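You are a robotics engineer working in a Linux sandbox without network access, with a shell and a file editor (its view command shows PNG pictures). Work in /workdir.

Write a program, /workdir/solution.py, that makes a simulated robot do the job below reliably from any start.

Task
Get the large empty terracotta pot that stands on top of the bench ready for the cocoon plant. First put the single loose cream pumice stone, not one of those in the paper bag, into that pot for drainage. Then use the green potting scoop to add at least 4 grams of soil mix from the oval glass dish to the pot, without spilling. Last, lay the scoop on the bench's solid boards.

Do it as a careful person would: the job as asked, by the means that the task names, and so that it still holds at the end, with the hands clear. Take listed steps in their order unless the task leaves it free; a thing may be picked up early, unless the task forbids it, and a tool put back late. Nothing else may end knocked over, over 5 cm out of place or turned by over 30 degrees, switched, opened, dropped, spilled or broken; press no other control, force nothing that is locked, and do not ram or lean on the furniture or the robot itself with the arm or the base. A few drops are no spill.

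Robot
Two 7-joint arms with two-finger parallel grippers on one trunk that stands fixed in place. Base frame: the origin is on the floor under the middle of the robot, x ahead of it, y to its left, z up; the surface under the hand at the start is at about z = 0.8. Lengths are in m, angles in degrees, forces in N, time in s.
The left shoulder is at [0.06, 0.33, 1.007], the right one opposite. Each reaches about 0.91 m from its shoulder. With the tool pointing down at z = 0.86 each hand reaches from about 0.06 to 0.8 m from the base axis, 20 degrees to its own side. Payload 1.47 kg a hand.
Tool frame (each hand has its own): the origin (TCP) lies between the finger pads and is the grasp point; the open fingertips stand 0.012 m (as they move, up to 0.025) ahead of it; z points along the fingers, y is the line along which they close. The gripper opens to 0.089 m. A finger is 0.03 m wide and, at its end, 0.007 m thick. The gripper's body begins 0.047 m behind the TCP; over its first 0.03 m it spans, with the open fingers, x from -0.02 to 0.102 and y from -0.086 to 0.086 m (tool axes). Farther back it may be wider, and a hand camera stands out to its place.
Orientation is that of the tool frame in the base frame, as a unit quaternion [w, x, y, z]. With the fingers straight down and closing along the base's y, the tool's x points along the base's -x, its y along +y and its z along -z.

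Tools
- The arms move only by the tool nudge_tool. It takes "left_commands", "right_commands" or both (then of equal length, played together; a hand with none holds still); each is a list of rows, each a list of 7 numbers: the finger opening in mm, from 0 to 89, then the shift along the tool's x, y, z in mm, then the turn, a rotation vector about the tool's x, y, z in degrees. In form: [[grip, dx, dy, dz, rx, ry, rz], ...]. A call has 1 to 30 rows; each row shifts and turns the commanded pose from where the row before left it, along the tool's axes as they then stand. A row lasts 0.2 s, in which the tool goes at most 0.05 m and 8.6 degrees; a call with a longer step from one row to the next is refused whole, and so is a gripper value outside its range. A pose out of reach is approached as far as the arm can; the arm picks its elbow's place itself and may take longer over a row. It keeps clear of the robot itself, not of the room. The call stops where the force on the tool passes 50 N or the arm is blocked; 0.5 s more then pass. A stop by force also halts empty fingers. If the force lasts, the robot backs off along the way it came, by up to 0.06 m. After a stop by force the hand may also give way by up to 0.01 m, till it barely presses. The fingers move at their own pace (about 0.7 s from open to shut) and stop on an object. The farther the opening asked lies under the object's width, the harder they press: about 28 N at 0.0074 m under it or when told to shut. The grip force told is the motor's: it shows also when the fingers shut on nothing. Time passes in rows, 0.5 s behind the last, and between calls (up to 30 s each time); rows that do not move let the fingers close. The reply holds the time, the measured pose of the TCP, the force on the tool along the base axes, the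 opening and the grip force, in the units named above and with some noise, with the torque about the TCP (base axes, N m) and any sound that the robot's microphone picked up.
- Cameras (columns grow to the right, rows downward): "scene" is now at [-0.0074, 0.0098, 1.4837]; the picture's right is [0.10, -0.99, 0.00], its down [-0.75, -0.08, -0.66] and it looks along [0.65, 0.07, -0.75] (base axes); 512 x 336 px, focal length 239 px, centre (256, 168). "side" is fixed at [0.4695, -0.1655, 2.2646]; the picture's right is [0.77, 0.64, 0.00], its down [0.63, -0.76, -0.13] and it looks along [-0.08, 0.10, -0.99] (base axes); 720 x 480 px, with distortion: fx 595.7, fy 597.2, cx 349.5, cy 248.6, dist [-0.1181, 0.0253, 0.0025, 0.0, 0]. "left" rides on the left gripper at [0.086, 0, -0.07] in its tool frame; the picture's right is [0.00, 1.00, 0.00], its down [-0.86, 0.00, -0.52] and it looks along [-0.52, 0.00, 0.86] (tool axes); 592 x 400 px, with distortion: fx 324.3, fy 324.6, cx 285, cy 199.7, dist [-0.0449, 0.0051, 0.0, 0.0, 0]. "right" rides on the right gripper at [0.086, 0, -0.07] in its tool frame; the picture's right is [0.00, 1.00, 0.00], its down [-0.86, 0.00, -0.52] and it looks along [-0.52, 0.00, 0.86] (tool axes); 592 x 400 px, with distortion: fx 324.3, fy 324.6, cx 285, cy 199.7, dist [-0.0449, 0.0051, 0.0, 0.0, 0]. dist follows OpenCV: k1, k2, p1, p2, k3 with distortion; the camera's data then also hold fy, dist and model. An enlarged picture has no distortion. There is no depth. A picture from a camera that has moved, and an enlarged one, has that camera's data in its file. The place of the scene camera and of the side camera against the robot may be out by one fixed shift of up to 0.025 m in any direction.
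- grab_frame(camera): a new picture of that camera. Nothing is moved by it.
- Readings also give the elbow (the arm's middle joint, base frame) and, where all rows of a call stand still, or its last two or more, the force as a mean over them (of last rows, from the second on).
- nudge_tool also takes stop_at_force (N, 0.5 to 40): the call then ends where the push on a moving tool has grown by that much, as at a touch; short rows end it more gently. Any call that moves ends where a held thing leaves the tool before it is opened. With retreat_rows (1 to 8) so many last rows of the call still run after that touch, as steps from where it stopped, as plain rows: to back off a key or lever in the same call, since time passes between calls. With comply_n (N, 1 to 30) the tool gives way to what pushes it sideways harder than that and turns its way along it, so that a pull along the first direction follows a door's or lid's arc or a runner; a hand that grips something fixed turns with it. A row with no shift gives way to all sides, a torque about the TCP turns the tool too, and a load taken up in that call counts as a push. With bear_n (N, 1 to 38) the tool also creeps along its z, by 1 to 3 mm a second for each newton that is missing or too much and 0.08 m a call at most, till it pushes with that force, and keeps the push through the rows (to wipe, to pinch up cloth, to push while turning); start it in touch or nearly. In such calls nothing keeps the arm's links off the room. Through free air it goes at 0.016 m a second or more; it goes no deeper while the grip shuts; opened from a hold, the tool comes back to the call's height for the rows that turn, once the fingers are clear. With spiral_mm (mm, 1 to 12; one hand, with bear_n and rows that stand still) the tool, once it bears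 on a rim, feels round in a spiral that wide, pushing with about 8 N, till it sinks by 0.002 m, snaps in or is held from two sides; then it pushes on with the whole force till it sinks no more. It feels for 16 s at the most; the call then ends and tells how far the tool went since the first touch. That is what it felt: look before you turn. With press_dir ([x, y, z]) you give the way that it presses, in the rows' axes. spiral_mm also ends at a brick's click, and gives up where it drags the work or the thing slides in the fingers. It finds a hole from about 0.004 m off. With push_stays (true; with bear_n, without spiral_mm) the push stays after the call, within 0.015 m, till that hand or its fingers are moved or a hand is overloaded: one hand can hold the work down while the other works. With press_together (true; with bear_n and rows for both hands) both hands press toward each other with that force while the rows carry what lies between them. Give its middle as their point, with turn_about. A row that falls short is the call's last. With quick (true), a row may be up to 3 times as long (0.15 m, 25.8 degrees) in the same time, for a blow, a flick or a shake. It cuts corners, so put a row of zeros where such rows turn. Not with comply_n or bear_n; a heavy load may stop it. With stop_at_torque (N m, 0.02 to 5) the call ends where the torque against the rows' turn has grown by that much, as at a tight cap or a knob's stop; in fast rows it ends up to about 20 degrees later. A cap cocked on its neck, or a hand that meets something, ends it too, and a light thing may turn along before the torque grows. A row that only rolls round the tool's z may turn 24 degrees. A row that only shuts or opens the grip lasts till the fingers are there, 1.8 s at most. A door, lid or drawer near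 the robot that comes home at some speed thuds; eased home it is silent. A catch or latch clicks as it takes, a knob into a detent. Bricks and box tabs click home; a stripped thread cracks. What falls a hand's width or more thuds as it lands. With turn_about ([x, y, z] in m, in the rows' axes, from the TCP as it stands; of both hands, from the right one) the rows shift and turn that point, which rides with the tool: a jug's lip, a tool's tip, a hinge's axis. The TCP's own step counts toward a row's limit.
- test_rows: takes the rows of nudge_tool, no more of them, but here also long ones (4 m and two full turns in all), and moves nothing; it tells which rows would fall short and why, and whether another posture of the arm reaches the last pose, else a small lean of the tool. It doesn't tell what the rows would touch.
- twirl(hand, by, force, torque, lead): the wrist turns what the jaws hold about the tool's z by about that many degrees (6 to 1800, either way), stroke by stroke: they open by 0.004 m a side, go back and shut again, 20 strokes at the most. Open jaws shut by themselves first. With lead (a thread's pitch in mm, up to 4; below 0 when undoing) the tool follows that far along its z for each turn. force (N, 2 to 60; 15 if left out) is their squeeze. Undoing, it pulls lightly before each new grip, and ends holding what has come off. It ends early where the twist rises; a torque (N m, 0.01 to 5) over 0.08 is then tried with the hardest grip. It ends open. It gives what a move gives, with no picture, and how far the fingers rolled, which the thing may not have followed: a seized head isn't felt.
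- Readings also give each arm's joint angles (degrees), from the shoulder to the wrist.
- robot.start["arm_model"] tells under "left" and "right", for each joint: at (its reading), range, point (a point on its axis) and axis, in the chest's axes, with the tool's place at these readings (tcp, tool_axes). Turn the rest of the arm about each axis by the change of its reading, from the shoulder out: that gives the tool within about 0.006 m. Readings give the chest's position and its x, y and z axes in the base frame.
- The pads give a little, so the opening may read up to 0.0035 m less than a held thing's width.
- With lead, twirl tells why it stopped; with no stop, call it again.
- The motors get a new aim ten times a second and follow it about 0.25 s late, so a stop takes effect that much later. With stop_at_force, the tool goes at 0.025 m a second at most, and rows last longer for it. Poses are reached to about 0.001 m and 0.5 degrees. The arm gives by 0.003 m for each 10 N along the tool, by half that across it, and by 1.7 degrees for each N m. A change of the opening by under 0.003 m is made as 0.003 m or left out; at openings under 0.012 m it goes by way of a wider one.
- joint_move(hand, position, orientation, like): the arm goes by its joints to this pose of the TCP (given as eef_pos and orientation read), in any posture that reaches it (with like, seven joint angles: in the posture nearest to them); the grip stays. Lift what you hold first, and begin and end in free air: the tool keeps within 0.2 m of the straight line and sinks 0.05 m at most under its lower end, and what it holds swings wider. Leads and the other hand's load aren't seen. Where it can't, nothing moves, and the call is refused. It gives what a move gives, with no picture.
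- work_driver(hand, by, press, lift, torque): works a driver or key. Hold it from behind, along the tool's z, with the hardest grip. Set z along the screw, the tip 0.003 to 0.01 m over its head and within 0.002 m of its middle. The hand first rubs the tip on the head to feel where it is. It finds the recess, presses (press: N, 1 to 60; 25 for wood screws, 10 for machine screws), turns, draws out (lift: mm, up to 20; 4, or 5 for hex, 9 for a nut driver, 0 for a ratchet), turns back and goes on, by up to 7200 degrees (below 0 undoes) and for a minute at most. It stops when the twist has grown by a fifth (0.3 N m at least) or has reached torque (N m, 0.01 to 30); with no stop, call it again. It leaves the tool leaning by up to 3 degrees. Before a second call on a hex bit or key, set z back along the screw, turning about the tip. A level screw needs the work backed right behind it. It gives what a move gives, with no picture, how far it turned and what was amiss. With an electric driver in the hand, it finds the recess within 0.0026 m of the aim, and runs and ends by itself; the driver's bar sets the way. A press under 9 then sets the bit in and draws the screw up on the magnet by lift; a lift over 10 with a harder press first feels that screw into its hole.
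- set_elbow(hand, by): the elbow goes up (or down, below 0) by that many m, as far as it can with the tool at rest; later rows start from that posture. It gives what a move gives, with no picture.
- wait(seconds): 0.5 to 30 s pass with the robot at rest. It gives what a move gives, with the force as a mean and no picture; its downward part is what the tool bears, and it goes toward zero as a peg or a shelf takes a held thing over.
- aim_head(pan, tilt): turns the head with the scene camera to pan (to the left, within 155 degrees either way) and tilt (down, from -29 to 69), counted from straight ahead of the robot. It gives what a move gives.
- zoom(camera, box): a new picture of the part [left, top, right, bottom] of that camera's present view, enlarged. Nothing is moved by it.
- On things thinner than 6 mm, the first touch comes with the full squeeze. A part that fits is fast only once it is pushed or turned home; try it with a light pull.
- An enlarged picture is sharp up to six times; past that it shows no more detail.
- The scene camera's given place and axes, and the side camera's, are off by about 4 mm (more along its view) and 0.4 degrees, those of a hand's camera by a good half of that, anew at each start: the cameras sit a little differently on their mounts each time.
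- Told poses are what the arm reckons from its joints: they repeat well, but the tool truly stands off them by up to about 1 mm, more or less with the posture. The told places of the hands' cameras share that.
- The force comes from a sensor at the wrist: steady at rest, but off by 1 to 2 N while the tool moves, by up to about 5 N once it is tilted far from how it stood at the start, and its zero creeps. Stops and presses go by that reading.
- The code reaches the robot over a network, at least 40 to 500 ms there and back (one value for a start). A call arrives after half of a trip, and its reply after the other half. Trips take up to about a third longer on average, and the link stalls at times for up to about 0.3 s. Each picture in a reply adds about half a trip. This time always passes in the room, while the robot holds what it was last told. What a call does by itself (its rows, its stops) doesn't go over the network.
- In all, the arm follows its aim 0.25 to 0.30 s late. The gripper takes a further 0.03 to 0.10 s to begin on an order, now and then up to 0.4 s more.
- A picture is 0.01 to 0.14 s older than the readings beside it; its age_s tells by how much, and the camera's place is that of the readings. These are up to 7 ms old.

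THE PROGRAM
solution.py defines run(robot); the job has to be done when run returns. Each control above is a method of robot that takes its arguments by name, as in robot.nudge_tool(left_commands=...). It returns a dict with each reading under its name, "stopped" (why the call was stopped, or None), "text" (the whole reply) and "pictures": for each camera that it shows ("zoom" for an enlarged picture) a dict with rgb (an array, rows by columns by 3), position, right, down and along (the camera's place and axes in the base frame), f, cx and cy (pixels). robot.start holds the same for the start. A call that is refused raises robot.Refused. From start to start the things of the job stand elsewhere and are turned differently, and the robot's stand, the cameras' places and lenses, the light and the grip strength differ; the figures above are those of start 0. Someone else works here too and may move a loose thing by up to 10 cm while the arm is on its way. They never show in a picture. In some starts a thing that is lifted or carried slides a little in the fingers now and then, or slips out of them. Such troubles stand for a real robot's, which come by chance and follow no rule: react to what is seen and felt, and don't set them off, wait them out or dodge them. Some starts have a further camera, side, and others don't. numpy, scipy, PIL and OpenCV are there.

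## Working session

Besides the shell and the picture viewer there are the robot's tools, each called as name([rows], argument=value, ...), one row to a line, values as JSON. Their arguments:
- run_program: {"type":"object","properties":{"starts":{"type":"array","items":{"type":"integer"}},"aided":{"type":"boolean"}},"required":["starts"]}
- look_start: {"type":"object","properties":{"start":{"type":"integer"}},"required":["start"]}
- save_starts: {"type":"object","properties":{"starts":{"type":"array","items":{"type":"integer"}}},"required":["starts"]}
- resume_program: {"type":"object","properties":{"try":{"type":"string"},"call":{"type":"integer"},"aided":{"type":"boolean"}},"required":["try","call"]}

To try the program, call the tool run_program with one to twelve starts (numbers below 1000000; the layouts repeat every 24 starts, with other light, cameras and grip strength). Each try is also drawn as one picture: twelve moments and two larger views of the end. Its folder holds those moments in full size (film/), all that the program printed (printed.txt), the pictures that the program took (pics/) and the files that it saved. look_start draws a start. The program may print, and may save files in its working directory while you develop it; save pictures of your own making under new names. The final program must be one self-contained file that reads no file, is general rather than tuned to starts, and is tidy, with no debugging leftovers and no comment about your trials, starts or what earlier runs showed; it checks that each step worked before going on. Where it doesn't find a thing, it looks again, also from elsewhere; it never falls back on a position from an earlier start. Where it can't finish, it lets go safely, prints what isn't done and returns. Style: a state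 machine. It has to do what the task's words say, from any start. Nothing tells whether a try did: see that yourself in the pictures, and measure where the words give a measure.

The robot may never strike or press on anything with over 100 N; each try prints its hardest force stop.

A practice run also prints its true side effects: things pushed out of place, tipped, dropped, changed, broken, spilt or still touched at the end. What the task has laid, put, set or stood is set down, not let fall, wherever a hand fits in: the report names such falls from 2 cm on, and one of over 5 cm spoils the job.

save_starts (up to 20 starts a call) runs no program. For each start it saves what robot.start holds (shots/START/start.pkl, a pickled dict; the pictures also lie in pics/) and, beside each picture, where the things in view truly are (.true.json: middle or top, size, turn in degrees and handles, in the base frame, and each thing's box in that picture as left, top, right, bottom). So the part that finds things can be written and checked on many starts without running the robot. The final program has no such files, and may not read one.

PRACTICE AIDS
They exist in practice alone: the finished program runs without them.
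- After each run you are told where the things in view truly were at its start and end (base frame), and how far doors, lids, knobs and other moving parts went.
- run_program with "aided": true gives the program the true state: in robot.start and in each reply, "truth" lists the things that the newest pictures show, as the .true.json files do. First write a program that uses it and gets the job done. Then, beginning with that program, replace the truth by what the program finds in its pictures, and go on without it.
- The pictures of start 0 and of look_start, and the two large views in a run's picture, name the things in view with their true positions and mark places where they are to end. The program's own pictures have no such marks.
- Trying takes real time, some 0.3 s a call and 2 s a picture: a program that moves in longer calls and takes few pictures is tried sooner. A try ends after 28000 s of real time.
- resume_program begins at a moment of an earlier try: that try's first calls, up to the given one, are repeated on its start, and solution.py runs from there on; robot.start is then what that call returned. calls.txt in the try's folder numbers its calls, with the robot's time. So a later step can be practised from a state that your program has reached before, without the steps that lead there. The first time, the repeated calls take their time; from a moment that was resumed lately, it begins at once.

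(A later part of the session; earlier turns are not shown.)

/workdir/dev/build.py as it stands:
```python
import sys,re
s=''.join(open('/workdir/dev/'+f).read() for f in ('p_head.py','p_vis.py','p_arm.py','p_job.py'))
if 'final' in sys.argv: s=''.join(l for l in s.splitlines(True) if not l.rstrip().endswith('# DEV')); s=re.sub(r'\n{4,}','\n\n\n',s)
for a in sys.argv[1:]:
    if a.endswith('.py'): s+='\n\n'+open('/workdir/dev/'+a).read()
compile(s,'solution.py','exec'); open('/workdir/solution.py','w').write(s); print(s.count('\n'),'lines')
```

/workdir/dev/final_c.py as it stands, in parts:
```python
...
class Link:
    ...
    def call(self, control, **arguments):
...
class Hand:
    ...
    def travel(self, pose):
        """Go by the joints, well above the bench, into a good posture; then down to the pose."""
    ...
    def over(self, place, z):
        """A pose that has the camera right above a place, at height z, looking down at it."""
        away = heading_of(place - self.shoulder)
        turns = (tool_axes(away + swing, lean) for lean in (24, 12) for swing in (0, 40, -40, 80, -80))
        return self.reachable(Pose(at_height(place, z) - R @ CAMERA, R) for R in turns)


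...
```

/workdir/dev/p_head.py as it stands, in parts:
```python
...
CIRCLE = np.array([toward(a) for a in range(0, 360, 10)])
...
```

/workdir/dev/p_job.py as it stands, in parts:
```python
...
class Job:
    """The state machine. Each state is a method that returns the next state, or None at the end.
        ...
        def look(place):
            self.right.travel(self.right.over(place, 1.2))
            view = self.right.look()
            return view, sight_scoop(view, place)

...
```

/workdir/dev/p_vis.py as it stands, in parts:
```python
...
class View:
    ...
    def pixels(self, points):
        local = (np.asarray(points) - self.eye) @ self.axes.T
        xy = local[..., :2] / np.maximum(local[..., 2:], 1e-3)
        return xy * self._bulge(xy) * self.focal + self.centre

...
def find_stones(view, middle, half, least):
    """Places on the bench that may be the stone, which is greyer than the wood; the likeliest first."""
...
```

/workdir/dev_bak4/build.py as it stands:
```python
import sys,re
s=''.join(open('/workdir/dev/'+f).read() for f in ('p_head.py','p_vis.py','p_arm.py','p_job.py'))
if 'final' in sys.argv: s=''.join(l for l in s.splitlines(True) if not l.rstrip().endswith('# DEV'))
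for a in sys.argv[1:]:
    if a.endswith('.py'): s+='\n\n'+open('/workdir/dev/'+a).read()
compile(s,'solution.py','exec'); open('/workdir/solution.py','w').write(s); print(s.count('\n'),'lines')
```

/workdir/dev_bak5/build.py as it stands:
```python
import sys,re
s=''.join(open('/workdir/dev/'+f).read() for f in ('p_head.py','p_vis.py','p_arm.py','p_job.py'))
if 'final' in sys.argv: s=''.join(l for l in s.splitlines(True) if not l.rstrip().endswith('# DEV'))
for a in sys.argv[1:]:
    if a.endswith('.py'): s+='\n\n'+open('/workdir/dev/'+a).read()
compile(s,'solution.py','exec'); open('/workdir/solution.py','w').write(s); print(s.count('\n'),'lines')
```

```bash
cd /workdir/dev; sed -n '/^class View/,/^def spread/p' p_vis.py | head -110; cat > f_top.py <<'E'
def run(robot):
    job = Job(robot)
    def pick_stone():
        hand = job.left
        hand.travel(hand.over(job.stone, 1.06))
        view = hand.look()
        stone = find_stones(view, job.stone, 0.15, 0.46)[0]
        corners = view.pixels(stone + 0.04 * CIRCLE)
        job.link.call("zoom", camera="left", box=np.r_[corners.min(0), corners.max(0)].astype(int).tolist())
        print("stone", *stone, *view.eye)
    job.pick_stone = pick_stone
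    job.run()
E
python build.py f_top.py
```

```text
class View:
    """A picture with its camera."""

    def __init__(self, picture):
        self.rgb = np.asarray(picture["rgb"], np.float32)
        self.eye = np.array(picture["position"], float)
        self.axes = np.array([picture["right"], picture["down"], picture["along"]], float)
        self.focal = np.array([picture["f"], picture.get("fy", picture["f"])], float)
        self.centre = np.array([picture["cx"], picture["cy"]], float) - 0.5
        self.radial = np.array(picture.get("dist", (0.0, 0.0)), float)[:2]

    def _bulge(self, xy):
        r2 = np.minimum((xy ** 2).sum(-1, keepdims=True), 3.0)
        return 1 + self.radial[0] * r2 + self.radial[1] * r2 ** 2

    def pixels(self, points):
        local = (np.asarray(points) - self.eye) @ self.axes.T
        xy = local[..., :2] / np.maximum(local[..., 2:], 1e-3)
        return xy * self._bulge(xy) * self.focal + self.centre

    def rays(self, pixels):
        xy = seen = (np.asarray(pixels, float) - self.centre) / self.focal
        for _ in range(5):
            xy = seen / self._bulge(xy)
        return xy @ self.axes[:2] + self.axes[2]

    def on_plane(self, pixels, z):
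        rays = self.rays(pixels)
        return self.eye + rays * ((z - self.eye[2]) / np.minimum(rays[..., 2:], -0.05))

    def shows(self, pixels, margin=1):
        return ((pixels >= margin) & (pixels <= np.array(self.rgb.shape[1::-1]) - 1 - margin)).all(-1)


class Plan:
    """A view redrawn to scale on a level plane: rows run along x, columns along y."""

    def __init__(self, view, middle, half, step):
        self.step = step
        self.points = grid(middle, half, step)
        self.corner = self.points[0, 0]
        pixels = view.pixels(self.points).astype(np.float32)
        self.seen = view.shows(pixels)
        self.rgb = cv2.remap(view.rgb, pixels, None, cv2.INTER_LINEAR, borderMode=cv2.BORDER_REPLICATE)

    def place(self, cells):
        return self.corner + np.asarray(cells) @ (self.step * np.eye(2, 3))

    def cell(self, places):
        return (np.asarray(places)[..., :2] - self.corner[:2]) / self.step

    def disc(self, radius):
        return cv2.getStructuringElement(cv2.MORPH_ELLIPSE, (2 * int(round(radius / self.step)) + 1,) * 2)

    def opened(self, mask, radius):
        return cv2.morphologyEx(mask.astype(np.uint8), cv2.MORPH_OPEN, self.disc(radius)) > 0

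    def closed(self, mask, radius):
        return cv2.morphologyEx(mask.astype(np.uint8), cv2.MORPH_CLOSE, self.disc(radius)) > 0

    def within(self, place, radius):
        return apart(self.points, place) < radius

    def area(self, mask):
        return float(mask.sum()) * self.step ** 2

    def blobs(self, mask, least_area):
        labels, _ = ndimage.label(mask, np.ones((3, 3)))
        areas = np.bincount(labels.ravel()) * self.step ** 2
        return [labels == k for k in np.flatnonzero(areas >= least_area) if k]


def spread(points):
1286 lines
```

run_program(starts=[405,122,129,98,352,387,392,394,396,403])

```text
start 405: the program ran to its end; ended at 25 s after 13 calls; force stops 0; side effects: none; picture: runs/044_start405/film.png
truly, at the start (base frame, m): pumice stone middle [0.301, 0.503, 0.811], turned 88.0 degrees; large terracotta pot middle [0.409, -0.197, 0.849], turned 39.0 degrees; green potting scoop middle [0.286, -0.396, 0.804], turned 57.0 degrees; oval glass dish middle [0.353, 0.151, 0.826], turned -93.0 degrees; potting bench top [0.46, 0.05, 0.8], turned -90.0 degrees; cocoon plant leaf middle [0.528, -0.027, 0.805], turned 40.0 degrees; cocoon plant leaf middle [0.583, 0.041, 0.805], turned -70.0 degrees; cream glazed pot middle [0.575, -0.335, 0.858], turned -90.0 degrees; shrivelled leaf middle [0.543, -0.182, 0.803], turned -55.0 degrees; sprung prong of the tweezer spoon middle [0.565, 0.261, 0.805], turned to -0.0 degrees (shut 0.0, open 15.0)
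truly, at the end (base frame, m): pumice stone middle [0.301, 0.503, 0.811], turned 88.0 degrees; large terracotta pot middle [0.409, -0.197, 0.849], turned 39.0 degrees; green potting scoop middle [0.286, -0.396, 0.804], turned 57.0 degrees; oval glass dish middle [0.353, 0.151, 0.826], turned -93.0 degrees; potting bench top [0.46, 0.05, 0.8], turned -90.0 degrees; label drawer middle [0.417, 0.588, 0.705], slid to 0.0 (shut 0.0, open 0.32); pebble cup middle [0.575, -0.495, 0.838], turned -90.0 degrees; lid middle [0.6, 0.605, 0.894], turned -90.0 degrees; fertiliser jar middle [0.6, 0.605, 0.849], turned -90.0 degrees; cream glazed pot middle [0.575, -0.335, 0.858], turned -90.0 degrees; kitchen scale tare button middle [0.509, 0.74, 0.819], slid to -0.0 (shut 0.0, open 0.002); fertiliser saucer middle [0.625, 0.44, 0.809], turned -90.0 degrees; tweezer spoon middle [0.581, 0.285, 0.805], turned 70.0 degrees; sprung prong of the tweezer spoon middle [0.565, 0.261, 0.805], turned to -0.0 degrees (shut 0.0, open 15.0); moisture meter middle [0.675, -0.668, 0.813], turned -90.0 degrees; pot saucer middle [0.575, -0.71, 0.81], turned -90.0 degrees
truly, parts that move: sprung prong of the tweezer spoon turns from 0 (shut) to 15 (open) degrees: -0 at the start, -0 to -0 on the way, -0 at the end; kitchen scale tare button slides from 0 (shut) to 2 (open) mm: -0 at the start, -0 to -0 on the way, -0 at the end; label drawer slides from 0 (shut) to 320 (open) mm: 0 at the start, 0 to 0 on the way, 0 at the end
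stone 0.3040048442316659 0.5017227673458025 0.811 0.3034 0.5122 1.0603

start 122: the program ran to its end; ended at 22 s after 13 calls; force stops 0; side effects: none; picture: runs/044_start122/film.png
truly, at the start (base frame, m): pumice stone middle [0.346, 0.275, 0.811], turned -63.0 degrees; large terracotta pot middle [0.45, -0.2, 0.849], turned -90.0 degrees; green potting scoop middle [0.341, -0.435, 0.804], turned -72.0 degrees; oval glass dish middle [0.44, 0.05, 0.826], turned -90.0 degrees; potting bench top [0.51, 0.0, 0.8], turned -90.0 degrees; cocoon plant leaf middle [0.633, -0.009, 0.805], turned -70.0 degrees; sprung prong of the tweezer spoon middle [0.615, 0.211, 0.805], turned to -0.0 degrees (shut 0.0, open 15.0); cocoon plant leaf middle [0.578, -0.078, 0.805], turned 40.0 degrees; tweezer spoon middle [0.631, 0.235, 0.805], turned 70.0 degrees; cocoon plant leaf middle [0.622, -0.153, 0.805], turned -140.0 degrees; cream glazed pot middle [0.625, -0.385, 0.858], turned -90.0 degrees; shrivelled leaf middle [0.593, -0.232, 0.803], turned -55.0 degrees; tool drawer middle [0.466, 0.0, 0.705], slid to 0.0 (shut 0.0, open 0.32)
truly, at the end (base frame, m): pumice stone middle [0.346, 0.275, 0.811], turned -63.0 degrees; large terracotta pot middle [0.45, -0.2, 0.849], turned -90.0 degrees; green potting scoop middle [0.341, -0.435, 0.804], turned -72.0 degrees; oval glass dish middle [0.44, 0.05, 0.826], turned -90.0 degrees; potting bench top [0.51, 0.0, 0.8], turned -90.0 degrees; sprung prong of the tweezer spoon middle [0.615, 0.211, 0.805], turned to -0.0 degrees (shut 0.0, open 15.0); tweezer spoon middle [0.631, 0.235, 0.805], turned 70.0 degrees; pebble cup middle [0.625, -0.545, 0.838], turned -90.0 degrees; cream glazed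 pot middle [0.625, -0.385, 0.858], turned -90.0 degrees; label drawer middle [0.467, 0.538, 0.705], slid to 0.0 (shut 0.0, open 0.32); fertiliser saucer middle [0.675, 0.39, 0.809], turned -90.0 degrees; tool drawer middle [0.466, 0.0, 0.705], slid to 0.0 (shut 0.0, open 0.32); lid middle [0.65, 0.555, 0.894], turned -90.0 degrees
truly, parts that move: sprung prong of the tweezer spoon turns from 0 (shut) to 15 (open) degrees: -0 at the start, -0 to -0 on the way, -0 at the end; tool drawer slides from 0 (shut) to 320 (open) mm: 0 at the start, 0 to 0 on the way, 0 at the end; kitchen scale tare button slides from 0 (shut) to 2 (open) mm: -0 at the start, -0 to -0 on the way, -0 at the end; label drawer slides from 0 (shut) to 320 (open) mm: 0 at the start, 0 to 0 on the way, 0 at the end
stone 0.3464934042354514 0.27353320417135263 0.811 0.3516 0.2796 1.0603

start 129: the program ran to its end; ended at 18 s after 13 calls; force stops 0; side effects: none; picture: runs/044_start129/film.png
truly, at the start (base frame, m): pumice stone middle [0.534, 0.181, 0.811], turned 48.0 degrees; large terracotta pot middle [0.339, -0.145, 0.849], turned 70.0 degrees; green potting scoop middle [0.318, -0.29, 0.804], turned -179.0 degrees; oval glass dish middle [0.319, 0.122, 0.826], turned 97.0 degrees; potting bench top [0.46, 0.05, 0.8], turned -90.0 degrees; cream glazed pot middle [0.575, -0.335, 0.858], turned -90.0 degrees; shrivelled leaf middle [0.543, -0.182, 0.803], turned -55.0 degrees; cocoon plant leaf middle [0.528, -0.028, 0.805], turned 40.0 degrees; cocoon plant leaf middle [0.583, 0.041, 0.805], turned -70.0 degrees
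truly, at the end (base frame, m): pumice stone middle [0.534, 0.181, 0.811], turned 48.0 degrees; large terracotta pot middle [0.339, -0.145, 0.849], turned 70.0 degrees; green potting scoop middle [0.318, -0.29, 0.804], turned -179.0 degrees; oval glass dish middle [0.319, 0.122, 0.826], turned 97.0 degrees; potting bench top [0.46, 0.05, 0.8], turned -90.0 degrees; sprung prong of the tweezer spoon middle [0.565, 0.261, 0.805], turned to -0.0 degrees (shut 0.0, open 15.0); tweezer spoon middle [0.581, 0.285, 0.805], turned 70.0 degrees; cocoon plant leaf middle [0.583, 0.041, 0.805], turned -70.0 degrees; cocoon plant leaf middle [0.528, -0.028, 0.805], turned 40.0 degrees; tool drawer middle [0.416, 0.05, 0.705], slid to 0.0 (shut 0.0, open 0.32); fertiliser saucer middle [0.625, 0.44, 0.809], turned -90.0 degrees; cocoon plant leaf middle [0.572, -0.103, 0.805], turned -140.0 degrees; pebble cup middle [0.575, -0.495, 0.838], turned -90.0 degrees; cream glazed pot middle [0.575, -0.335, 0.858], turned -90.0 degrees; shrivelled leaf middle [0.543, -0.182, 0.803], turned -55.0 degrees; lid middle [0.6, 0.605, 0.894], turned -90.0 degrees
truly, parts that move: sprung prong of the tweezer spoon turns from 0 (shut) to 15 (open) degrees: -0 at the start, -0 to -0 on the way, -0 at the end; kitchen scale tare button slides from 0 (shut) to 2 (open) mm: -0 at the start, -0 to -0 on the way, -0 at the end; tool drawer slides from 0 (shut) to 320 (open) mm: 0 at the start, 0 to 0 on the way, 0 at the end
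stone 0.5352213602762829 0.18198504794359008 0.811 0.5349 0.1873 1.0594

start 98: the program ran to its end; ended at 19 s after 13 calls; force stops 0; side effects: none; picture: runs/044_start98/film.png
truly, at the start (base frame, m): pumice stone middle [0.346, 0.275, 0.811], turned -63.0 degrees; large terracotta pot middle [0.45, -0.2, 0.849], turned -90.0 degrees; green potting scoop middle [0.341, -0.435, 0.804], turned -72.0 degrees; oval glass dish middle [0.44, 0.05, 0.826], turned -90.0 degrees; potting bench top [0.51, 0.0, 0.8], turned -90.0 degrees; cream glazed pot middle [0.625, -0.385, 0.858], turned -90.0 degrees; shrivelled leaf middle [0.593, -0.232, 0.803], turned -55.0 degrees; cocoon plant leaf middle [0.622, -0.153, 0.805], turned -140.0 degrees
truly, at the end (base frame, m): pumice stone middle [0.346, 0.275, 0.811], turned -63.0 degrees; large terracotta pot middle [0.45, -0.2, 0.849], turned -90.0 degrees; green potting scoop middle [0.341, -0.435, 0.804], turned -72.0 degrees; oval glass dish middle [0.44, 0.05, 0.826], turned -90.0 degrees; potting bench top [0.51, 0.0, 0.8], turned -90.0 degrees; sprung prong of the tweezer spoon middle [0.615, 0.211, 0.805], turned to -0.0 degrees (shut 0.0, open 15.0); pebble cup middle [0.625, -0.545, 0.838], turned -90.0 degrees; tweezer spoon middle [0.631, 0.235, 0.805], turned 70.0 degrees; cream glazed pot middle [0.625, -0.385, 0.858], turned -90.0 degrees; label drawer middle [0.467, 0.538, 0.705], slid to 0.0 (shut 0.0, open 0.32); tool drawer middle [0.466, 0.0, 0.705], slid to 0.0 (shut 0.0, open 0.32); fertiliser saucer middle [0.675, 0.39, 0.809], turned -90.0 degrees
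truly, parts that move: tool drawer slides from 0 (shut) to 320 (open) mm: 0 at the start, 0 to 0 on the way, 0 at the end; kitchen scale tare button slides from 0 (shut) to 2 (open) mm: -0 at the start, -0 to -0 on the way, -0 at the end; sprung prong of the tweezer spoon turns from 0 (shut) to 15 (open) degrees: -0 at the start, -0 to -0 on the way, -0 at the end; label drawer slides from 0 (shut) to 320 (open) mm: 0 at the start, 0 to 0 on the way, 0 at the end
stone 0.34460186576516666 0.27593676374830833 0.811 0.3421 0.277 1.0599

start 352: the program ran to its end; ended at 25 s after 13 calls; force stops 0; side effects: none; picture: runs/044_start352/film.png
truly, at the start (base frame, m): pumice stone middle [0.569, 0.399, 0.811], turned -92.0 degrees; large terracotta pot middle [0.375, -0.146, 0.849], turned 30.0 degrees; green potting scoop middle [0.396, -0.35, 0.804], turned 40.0 degrees; oval glass dish middle [0.44, 0.15, 0.826], turned -90.0 degrees; potting bench top [0.51, 0.1, 0.8], turned -90.0 degrees; cocoon plant leaf middle [0.578, 0.022, 0.805], turned 40.0 degrees; cocoon plant leaf middle [0.633, 0.091, 0.805], turned -70.0 degrees; tool drawer middle [0.466, 0.1, 0.705], slid to 0.0 (shut 0.0, open 0.32); cocoon plant leaf middle [0.622, -0.053, 0.805], turned -140.0 degrees; shrivelled leaf middle [0.593, -0.132, 0.803], turned -55.0 degrees; cream glazed pot middle [0.625, -0.285, 0.858], turned -90.0 degrees; sprung prong of the tweezer spoon middle [0.615, 0.311, 0.805], turned to -0.0 degrees (shut 0.0, open 15.0)
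truly, at the end (base frame, m): pumice stone middle [0.569, 0.399, 0.811], turned -92.0 degrees; large terracotta pot middle [0.375, -0.146, 0.849], turned 30.0 degrees; green potting scoop middle [0.396, -0.35, 0.804], turned 40.0 degrees; oval glass dish middle [0.44, 0.15, 0.826], turned -90.0 degrees; potting bench top [0.51, 0.1, 0.8], turned -90.0 degrees; tweezer spoon middle [0.631, 0.335, 0.805], turned 70.0 degrees; sprung prong of the tweezer spoon middle [0.615, 0.311, 0.805], turned to -0.0 degrees (shut 0.0, open 15.0); fertiliser saucer middle [0.675, 0.49, 0.809], turned -90.0 degrees; lid middle [0.65, 0.655, 0.894], turned -90.0 degrees; fertiliser jar middle [0.65, 0.655, 0.849], turned -90.0 degrees; label drawer middle [0.467, 0.638, 0.705], slid to 0.0 (shut 0.0, open 0.32); cocoon plant leaf middle [0.633, 0.091, 0.805], turned -70.0 degrees; pebble cup middle [0.625, -0.445, 0.838], turned -90.0 degrees; tool drawer middle [0.466, 0.1, 0.705], slid to 0.0 (shut 0.0, open 0.32); cocoon plant leaf middle [0.578, 0.022, 0.805], turned 40.0 degrees; young cocoon plant middle [0.91, 0.505, 0.909], turned -90.0 degrees
truly, parts that move: tool drawer slides from 0 (shut) to 320 (open) mm: 0 at the start, 0 to 0 on the way, 0 at the end; sprung prong of the tweezer spoon turns from 0 (shut) to 15 (open) degrees: -0 at the start, -0 to -0 on the way, -0 at the end; label drawer slides from 0 (shut) to 320 (open) mm: 0 at the start, 0 to 0 on the way, 0 at the end
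stone 0.5674415446814473 0.3981668389149928 0.811 0.5696 0.4021 1.0599

start 387: the program ran to its end; ended at 24 s after 13 calls; force stops 0; side effects: none; picture: runs/044_start387/film.png
truly, at the start (base frame, m): pumice stone middle [0.517, 0.529, 0.811], turned -99.0 degrees; large terracotta pot middle [0.371, -0.214, 0.849], turned 37.0 degrees; green potting scoop middle [0.425, -0.437, 0.804], turned 32.0 degrees; oval glass dish middle [0.44, 0.1, 0.826], turned -90.0 degrees; potting bench top [0.51, 0.05, 0.8], turned -90.0 degrees; cocoon plant leaf middle [0.578, -0.028, 0.805], turned 40.0 degrees; cocoon plant leaf middle [0.633, 0.041, 0.805], turned -70.0 degrees
truly, at the end (base frame, m): pumice stone middle [0.517, 0.529, 0.811], turned -99.0 degrees; large terracotta pot middle [0.371, -0.214, 0.849], turned 37.0 degrees; green potting scoop middle [0.425, -0.437, 0.804], turned 32.0 degrees; oval glass dish middle [0.44, 0.1, 0.826], turned -90.0 degrees; potting bench top [0.51, 0.05, 0.8], turned -90.0 degrees; lid middle [0.65, 0.605, 0.894], turned -90.0 degrees; fertiliser jar middle [0.65, 0.605, 0.849], turned -90.0 degrees; fertiliser saucer middle [0.675, 0.44, 0.809], turned -90.0 degrees; label drawer middle [0.467, 0.588, 0.705], slid to 0.0 (shut 0.0, open 0.32); kitchen scale tare button middle [0.559, 0.74, 0.819], slid to -0.0 (shut 0.0, open 0.002); tweezer spoon middle [0.631, 0.285, 0.805], turned 70.0 degrees; sprung prong of the tweezer spoon middle [0.615, 0.261, 0.805], turned to -0.0 degrees (shut 0.0, open 15.0); kitchen scale middle [0.645, 0.795, 0.809], turned -90.0 degrees; pebble cup middle [0.625, -0.495, 0.838], turned -90.0 degrees; cream glazed pot middle [0.625, -0.335, 0.858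], turned -90.0 degrees; young cocoon plant middle [0.91, 0.455, 0.909], turned -90.0 degrees
truly, parts that move: kitchen scale tare button slides from 0 (shut) to 2 (open) mm: -0 at the start, -0 to -0 on the way, -0 at the end; label drawer slides from 0 (shut) to 320 (open) mm: 0 at the start, 0 to 0 on the way, 0 at the end; sprung prong of the tweezer spoon turns from 0 (shut) to 15 (open) degrees: -0 at the start, -0 to -0 on the way, -0 at the end
stone 0.5169187510925292 0.5290778828439415 0.811 0.5248 0.5305 1.0602

start 392: the program ran to its end; ended at 24 s after 13 calls; force stops 0; side effects: none; picture: runs/044_start392/film.png
truly, at the start (base frame, m): pumice stone middle [0.534, 0.436, 0.811], turned 17.0 degrees; large terracotta pot middle [0.4, -0.15, 0.849], turned -90.0 degrees; green potting scoop middle [0.4, -0.41, 0.804], turned -135.0 degrees; oval glass dish middle [0.368, 0.12, 0.826], turned 86.0 degrees; potting bench top [0.46, 0.05, 0.8], turned -90.0 degrees; cocoon plant leaf middle [0.528, -0.028, 0.805], turned 40.0 degrees; cocoon plant leaf middle [0.583, 0.041, 0.805], turned -70.0 degrees; sprung prong of the tweezer spoon middle [0.565, 0.261, 0.805], turned to -0.0 degrees (shut 0.0, open 15.0); tweezer spoon middle [0.581, 0.285, 0.805], turned 70.0 degrees; tool drawer middle [0.416, 0.05, 0.705], slid to 0.0 (shut 0.0, open 0.32); cocoon plant leaf middle [0.572, -0.103, 0.805], turned -140.0 degrees
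truly, at the end (base frame, m): pumice stone middle [0.534, 0.436, 0.811], turned 17.0 degrees; large terracotta pot middle [0.4, -0.15, 0.849], turned -90.0 degrees; green potting scoop middle [0.4, -0.41, 0.804], turned -135.0 degrees; oval glass dish middle [0.368, 0.12, 0.826], turned 86.0 degrees; potting bench top [0.46, 0.05, 0.8], turned -90.0 degrees; fertiliser saucer middle [0.625, 0.44, 0.809], turned -90.0 degrees; tweezer spoon middle [0.581, 0.285, 0.805], turned 70.0 degrees; lid middle [0.6, 0.605, 0.894], turned -90.0 degrees; sprung prong of the tweezer spoon middle [0.565, 0.261, 0.805], turned to -0.0 degrees (shut 0.0, open 15.0); fertiliser jar middle [0.6, 0.605, 0.849], turned -90.0 degrees; label drawer middle [0.417, 0.588, 0.705], slid to 0.0 (shut 0.0, open 0.32); pebble cup middle [0.575, -0.495, 0.838], turned -90.0 degrees; kitchen scale tare button middle [0.509, 0.74, 0.819], slid to -0.0 (shut 0.0, open 0.002); cream glazed pot middle [0.575, -0.335, 0.858], turned -90.0 degrees; young cocoon plant middle [0.86, 0.455, 0.909], turned -90.0 degrees; mint green pot middle [0.86, 0.455, 0.849], turned -90.0 degrees
truly, parts that move: sprung prong of the tweezer spoon turns from 0 (shut) to 15 (open) degrees: -0 at the start, -0 to -0 on the way, -0 at the end; tool drawer slides from 0 (shut) to 320 (open) mm: 0 at the start, 0 to 0 on the way, 0 at the end; kitchen scale tare button slides from 0 (shut) to 2 (open) mm: -0 at the start, -0 to -0 on the way, -0 at the end; label drawer slides from 0 (shut) to 320 (open) mm: 0 at the start, 0 to 0 on the way, 0 at the end
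stone 0.5349380935916817 0.4362461532476465 0.811 0.537 0.4292 1.0605

start 394: the program ran to its end; ended at 24 s after 13 calls; force stops 0; side effects: none; picture: runs/044_start394/film.png
truly, at the start (base frame, m): pumice stone middle [0.52, 0.449, 0.811], turned -158.0 degrees; large terracotta pot middle [0.423, -0.209, 0.849], turned 23.0 degrees; green potting scoop middle [0.332, -0.459, 0.804], turned -97.0 degrees; oval glass dish middle [0.39, 0.05, 0.826], turned -90.0 degrees; potting bench top [0.46, 0.0, 0.8], turned -90.0 degrees; cocoon plant leaf middle [0.528, -0.078, 0.805], turned 40.0 degrees; cocoon plant leaf middle [0.583, -0.009, 0.805], turned -70.0 degrees; sprung prong of the tweezer spoon middle [0.565, 0.211, 0.805], turned to -0.0 degrees (shut 0.0, open 15.0); tool drawer middle [0.416, 0.0, 0.705], slid to 0.0 (shut 0.0, open 0.32); cocoon plant leaf middle [0.572, -0.153, 0.805], turned -140.0 degrees; tweezer spoon middle [0.581, 0.235, 0.805], turned 70.0 degrees; shrivelled leaf middle [0.543, -0.232, 0.803], turned -55.0 degrees
truly, at the end (base frame, m): pumice stone middle [0.52, 0.449, 0.811], turned -158.0 degrees; large terracotta pot middle [0.423, -0.209, 0.849], turned 23.0 degrees; green potting scoop middle [0.332, -0.459, 0.804], turned -97.0 degrees; oval glass dish middle [0.39, 0.05, 0.826], turned -90.0 degrees; potting bench top [0.46, 0.0, 0.8], turned -90.0 degrees; lid middle [0.6, 0.555, 0.894], turned -90.0 degrees; fertiliser jar middle [0.6, 0.555, 0.849], turned -90.0 degrees; fertiliser saucer middle [0.625, 0.39, 0.809], turned -90.0 degrees; tweezer spoon middle [0.581, 0.235, 0.805], turned 70.0 degrees; label drawer middle [0.417, 0.538, 0.705], slid to 0.0 (shut 0.0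, open 0.32); kitchen scale tare button middle [0.509, 0.69, 0.819], slid to -0.0 (shut 0.0, open 0.002); sprung prong of the tweezer spoon middle [0.565, 0.211, 0.805], turned to -0.0 degrees (shut 0.0, open 15.0); pebble cup middle [0.575, -0.545, 0.838], turned -90.0 degrees; cream glazed pot middle [0.575, -0.385, 0.858], turned -90.0 degrees; kitchen scale middle [0.595, 0.745, 0.809], turned -90.0 degrees; young cocoon plant middle [0.86, 0.405, 0.909], turned -90.0 degrees
truly, parts that move: sprung prong of the tweezer spoon turns from 0 (shut) to 15 (open) degrees: -0 at the start, -0 to -0 on the way, -0 at the end; tool drawer slides from 0 (shut) to 320 (open) mm: 0 at the start, 0 to 0 on the way, 0 at the end; kitchen scale tare button slides from 0 (shut) to 2 (open) mm: -0 at the start, -0 to -0 on the way, -0 at the end; label drawer slides from 0 (shut) to 320 (open) mm: 0 at the start, 0 to 0 on the way, 0 at the end
stone 0.5206832037185529 0.44900079151353856 0.811 0.52 0.4511 1.0604

start 396: the program ran to its end; ended at 20 s after 13 calls; force stops 0; side effects: none; picture: runs/044_start396/film.png
truly, at the start (base frame, m): pumice stone middle [0.409, 0.459, 0.811], turned 68.0 degrees; large terracotta pot middle [0.4, -0.1, 0.849], turned -90.0 degrees; green potting scoop middle [0.454, -0.341, 0.804], turned 82.0 degrees; oval glass dish middle [0.39, 0.15, 0.826], turned -90.0 degrees; potting bench top [0.46, 0.1, 0.8], turned -90.0 degrees; cocoon plant leaf middle [0.528, 0.022, 0.805], turned 40.0 degrees; cocoon plant leaf middle [0.583, 0.091, 0.805], turned -70.0 degrees; shrivelled leaf middle [0.543, -0.132, 0.803], turned -55.0 degrees; cream glazed pot middle [0.575, -0.285, 0.858], turned -90.0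 degrees; sprung prong of the tweezer spoon middle [0.565, 0.311, 0.805], turned to -0.0 degrees (shut 0.0, open 15.0); cocoon plant leaf middle [0.572, -0.053, 0.805], turned -140.0 degrees; tool drawer middle [0.416, 0.1, 0.705], slid to 0.0 (shut 0.0, open 0.32)
truly, at the end (base frame, m): pumice stone middle [0.409, 0.459, 0.811], turned 68.0 degrees; large terracotta pot middle [0.4, -0.1, 0.849], turned -90.0 degrees; green potting scoop middle [0.454, -0.341, 0.804], turned 82.0 degrees; oval glass dish middle [0.39, 0.15, 0.826], turned -90.0 degrees; potting bench top [0.46, 0.1, 0.8], turned -90.0 degrees; tweezer spoon middle [0.581, 0.335, 0.805], turned 70.0 degrees; sprung prong of the tweezer spoon middle [0.565, 0.311, 0.805], turned to -0.0 degrees (shut 0.0, open 15.0); fertiliser saucer middle [0.625, 0.49, 0.809], turned -90.0 degrees; lid middle [0.6, 0.655, 0.894], turned -90.0 degrees; label drawer middle [0.417, 0.638, 0.705], slid to 0.0 (shut 0.0, open 0.32); fertiliser jar middle [0.6, 0.655, 0.849], turned -90.0 degrees; pebble cup middle [0.575, -0.445, 0.838], turned -90.0 degrees; cream glazed pot middle [0.575, -0.285, 0.858], turned -90.0 degrees; pot saucer middle [0.575, -0.66, 0.81], turned -90.0 degrees; moisture meter middle [0.675, -0.618, 0.813], turned -90.0 degrees; tool drawer middle [0.416, 0.1, 0.705], slid to 0.0 (shut 0.0, open 0.32)
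truly, parts that move: sprung prong of the tweezer spoon turns from 0 (shut) to 15 (open) degrees: -0 at the start, -0 to -0 on the way, -0 at the end; tool drawer slides from 0 (shut) to 320 (open) mm: 0 at the start, 0 to 0 on the way, 0 at the end; label drawer slides from 0 (shut) to 320 (open) mm: 0 at the start, 0 to 0 on the way, 0 at the end; kitchen scale tare button slides from 0 (shut) to 2 (open) mm: -0 at the start, -0 to -0 on the way, -0 at the end
stone 0.4109500263792838 0.4578651639216801 0.811 0.4125 0.4624 1.059

start 403: the program ran to its end; ended at 19 s after 13 calls; force stops 0; side effects: none; picture: runs/044_start403/film.png
truly, at the start (base frame, m): pumice stone middle [0.259, 0.318, 0.811], turned 108.0 degrees; large terracotta pot middle [0.431, -0.169, 0.849], turned -178.0 degrees; green potting scoop middle [0.414, -0.433, 0.804], turned 106.0 degrees; oval glass dish middle [0.346, 0.112, 0.826], turned 101.0 degrees; potting bench top [0.46, 0.05, 0.8], turned -90.0 degrees; shrivelled leaf middle [0.543, -0.182, 0.803], turned -55.0 degrees; cream glazed pot middle [0.575, -0.335, 0.858], turned -90.0 degrees; cocoon plant leaf middle [0.528, -0.028, 0.805], turned 40.0 degrees; cocoon plant leaf middle [0.572, -0.103, 0.805], turned -140.0 degrees; cocoon plant leaf middle [0.583, 0.041, 0.805], turned -70.0 degrees; sprung prong of the tweezer spoon middle [0.565, 0.261, 0.805], turned to -0.0 degrees (shut 0.0, open 15.0)
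truly, at the end (base frame, m): pumice stone middle [0.259, 0.318, 0.811], turned 108.0 degrees; large terracotta pot middle [0.431, -0.169, 0.849], turned -178.0 degrees; green potting scoop middle [0.414, -0.433, 0.804], turned 106.0 degrees; oval glass dish middle [0.346, 0.112, 0.826], turned 101.0 degrees; potting bench top [0.46, 0.05, 0.8], turned -90.0 degrees; pebble cup middle [0.575, -0.495, 0.838], turned -90.0 degrees; cream glazed pot middle [0.575, -0.335, 0.858], turned -90.0 degrees; sprung prong of the tweezer spoon middle [0.565, 0.261, 0.805], turned to -0.0 degrees (shut 0.0, open 15.0); tweezer spoon middle [0.581, 0.285, 0.805], turned 70.0 degrees; tool drawer middle [0.416, 0.05, 0.705], slid to 0.0 (shut 0.0, open 0.32); moisture meter middle [0.675, -0.668, 0.813], turned -90.0 degrees; pot saucer middle [0.575, -0.71, 0.81], turned -90.0 degrees; label drawer middle [0.417, 0.588, 0.705], slid to 0.0 (shut 0.0, open 0.32)
truly, parts that move: sprung prong of the tweezer spoon turns from 0 (shut) to 15 (open) degrees: -0 at the start, -0 to -0 on the way, -0 at the end; tool drawer slides from 0 (shut) to 320 (open) mm: 0 at the start, 0 to 0 on the way, 0 at the end; kitchen scale tare button slides from 0 (shut) to 2 (open) mm: -0 at the start, -0 to -0 on the way, -0 at the end; label drawer slides from 0 (shut) to 320 (open) mm: 0 at the start, 0 to 0 on the way, 0 at the end
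stone 0.2620297370666187 0.3202531354287055 0.811 0.2611 0.3235 1.0603
```

```bash
cd /workdir/dev; cp final_c.py ../solution.py; wc -l p_*.py; cat build.py; cat f_top.py; ls ../runs | tail -12
```

```text
  231 p_arm.py
  166 p_head.py
  506 p_job.py
  369 p_vis.py
 1272 total
import sys,re
s=''.join(open('/workdir/dev/'+f).read() for f in ('p_head.py','p_vis.py','p_arm.py','p_job.py'))
if 'final' in sys.argv: s=''.join(l for l in s.splitlines(True) if not l.rstrip().endswith('# DEV')); s=re.sub(r'\n{4,}','\n\n\n',s)
for a in sys.argv[1:]:
    if a.endswith('.py'): s+='\n\n'+open('/workdir/dev/'+a).read()
compile(s,'solution.py','exec'); open('/workdir/solution.py','w').write(s); print(s.count('\n'),'lines')
def run(robot):
    job = Job(robot)
    def pick_stone():
        hand = job.left
        hand.travel(hand.over(job.stone, 1.06))
        view = hand.look()
        stone = find_stones(view, job.stone, 0.15, 0.46)[0]
        corners = view.pixels(stone + 0.04 * CIRCLE)
        job.link.call("zoom", camera="left", box=np.r_[corners.min(0), corners.max(0)].astype(int).tolist())
        print("stone", *stone, *view.eye)
    job.pick_stone = pick_stone
    job.run()
043_start406
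043_start407
044_start122
044_start129
044_start352
044_start387
044_start392
044_start394
044_start396
044_start403
044_start405
044_start98
```

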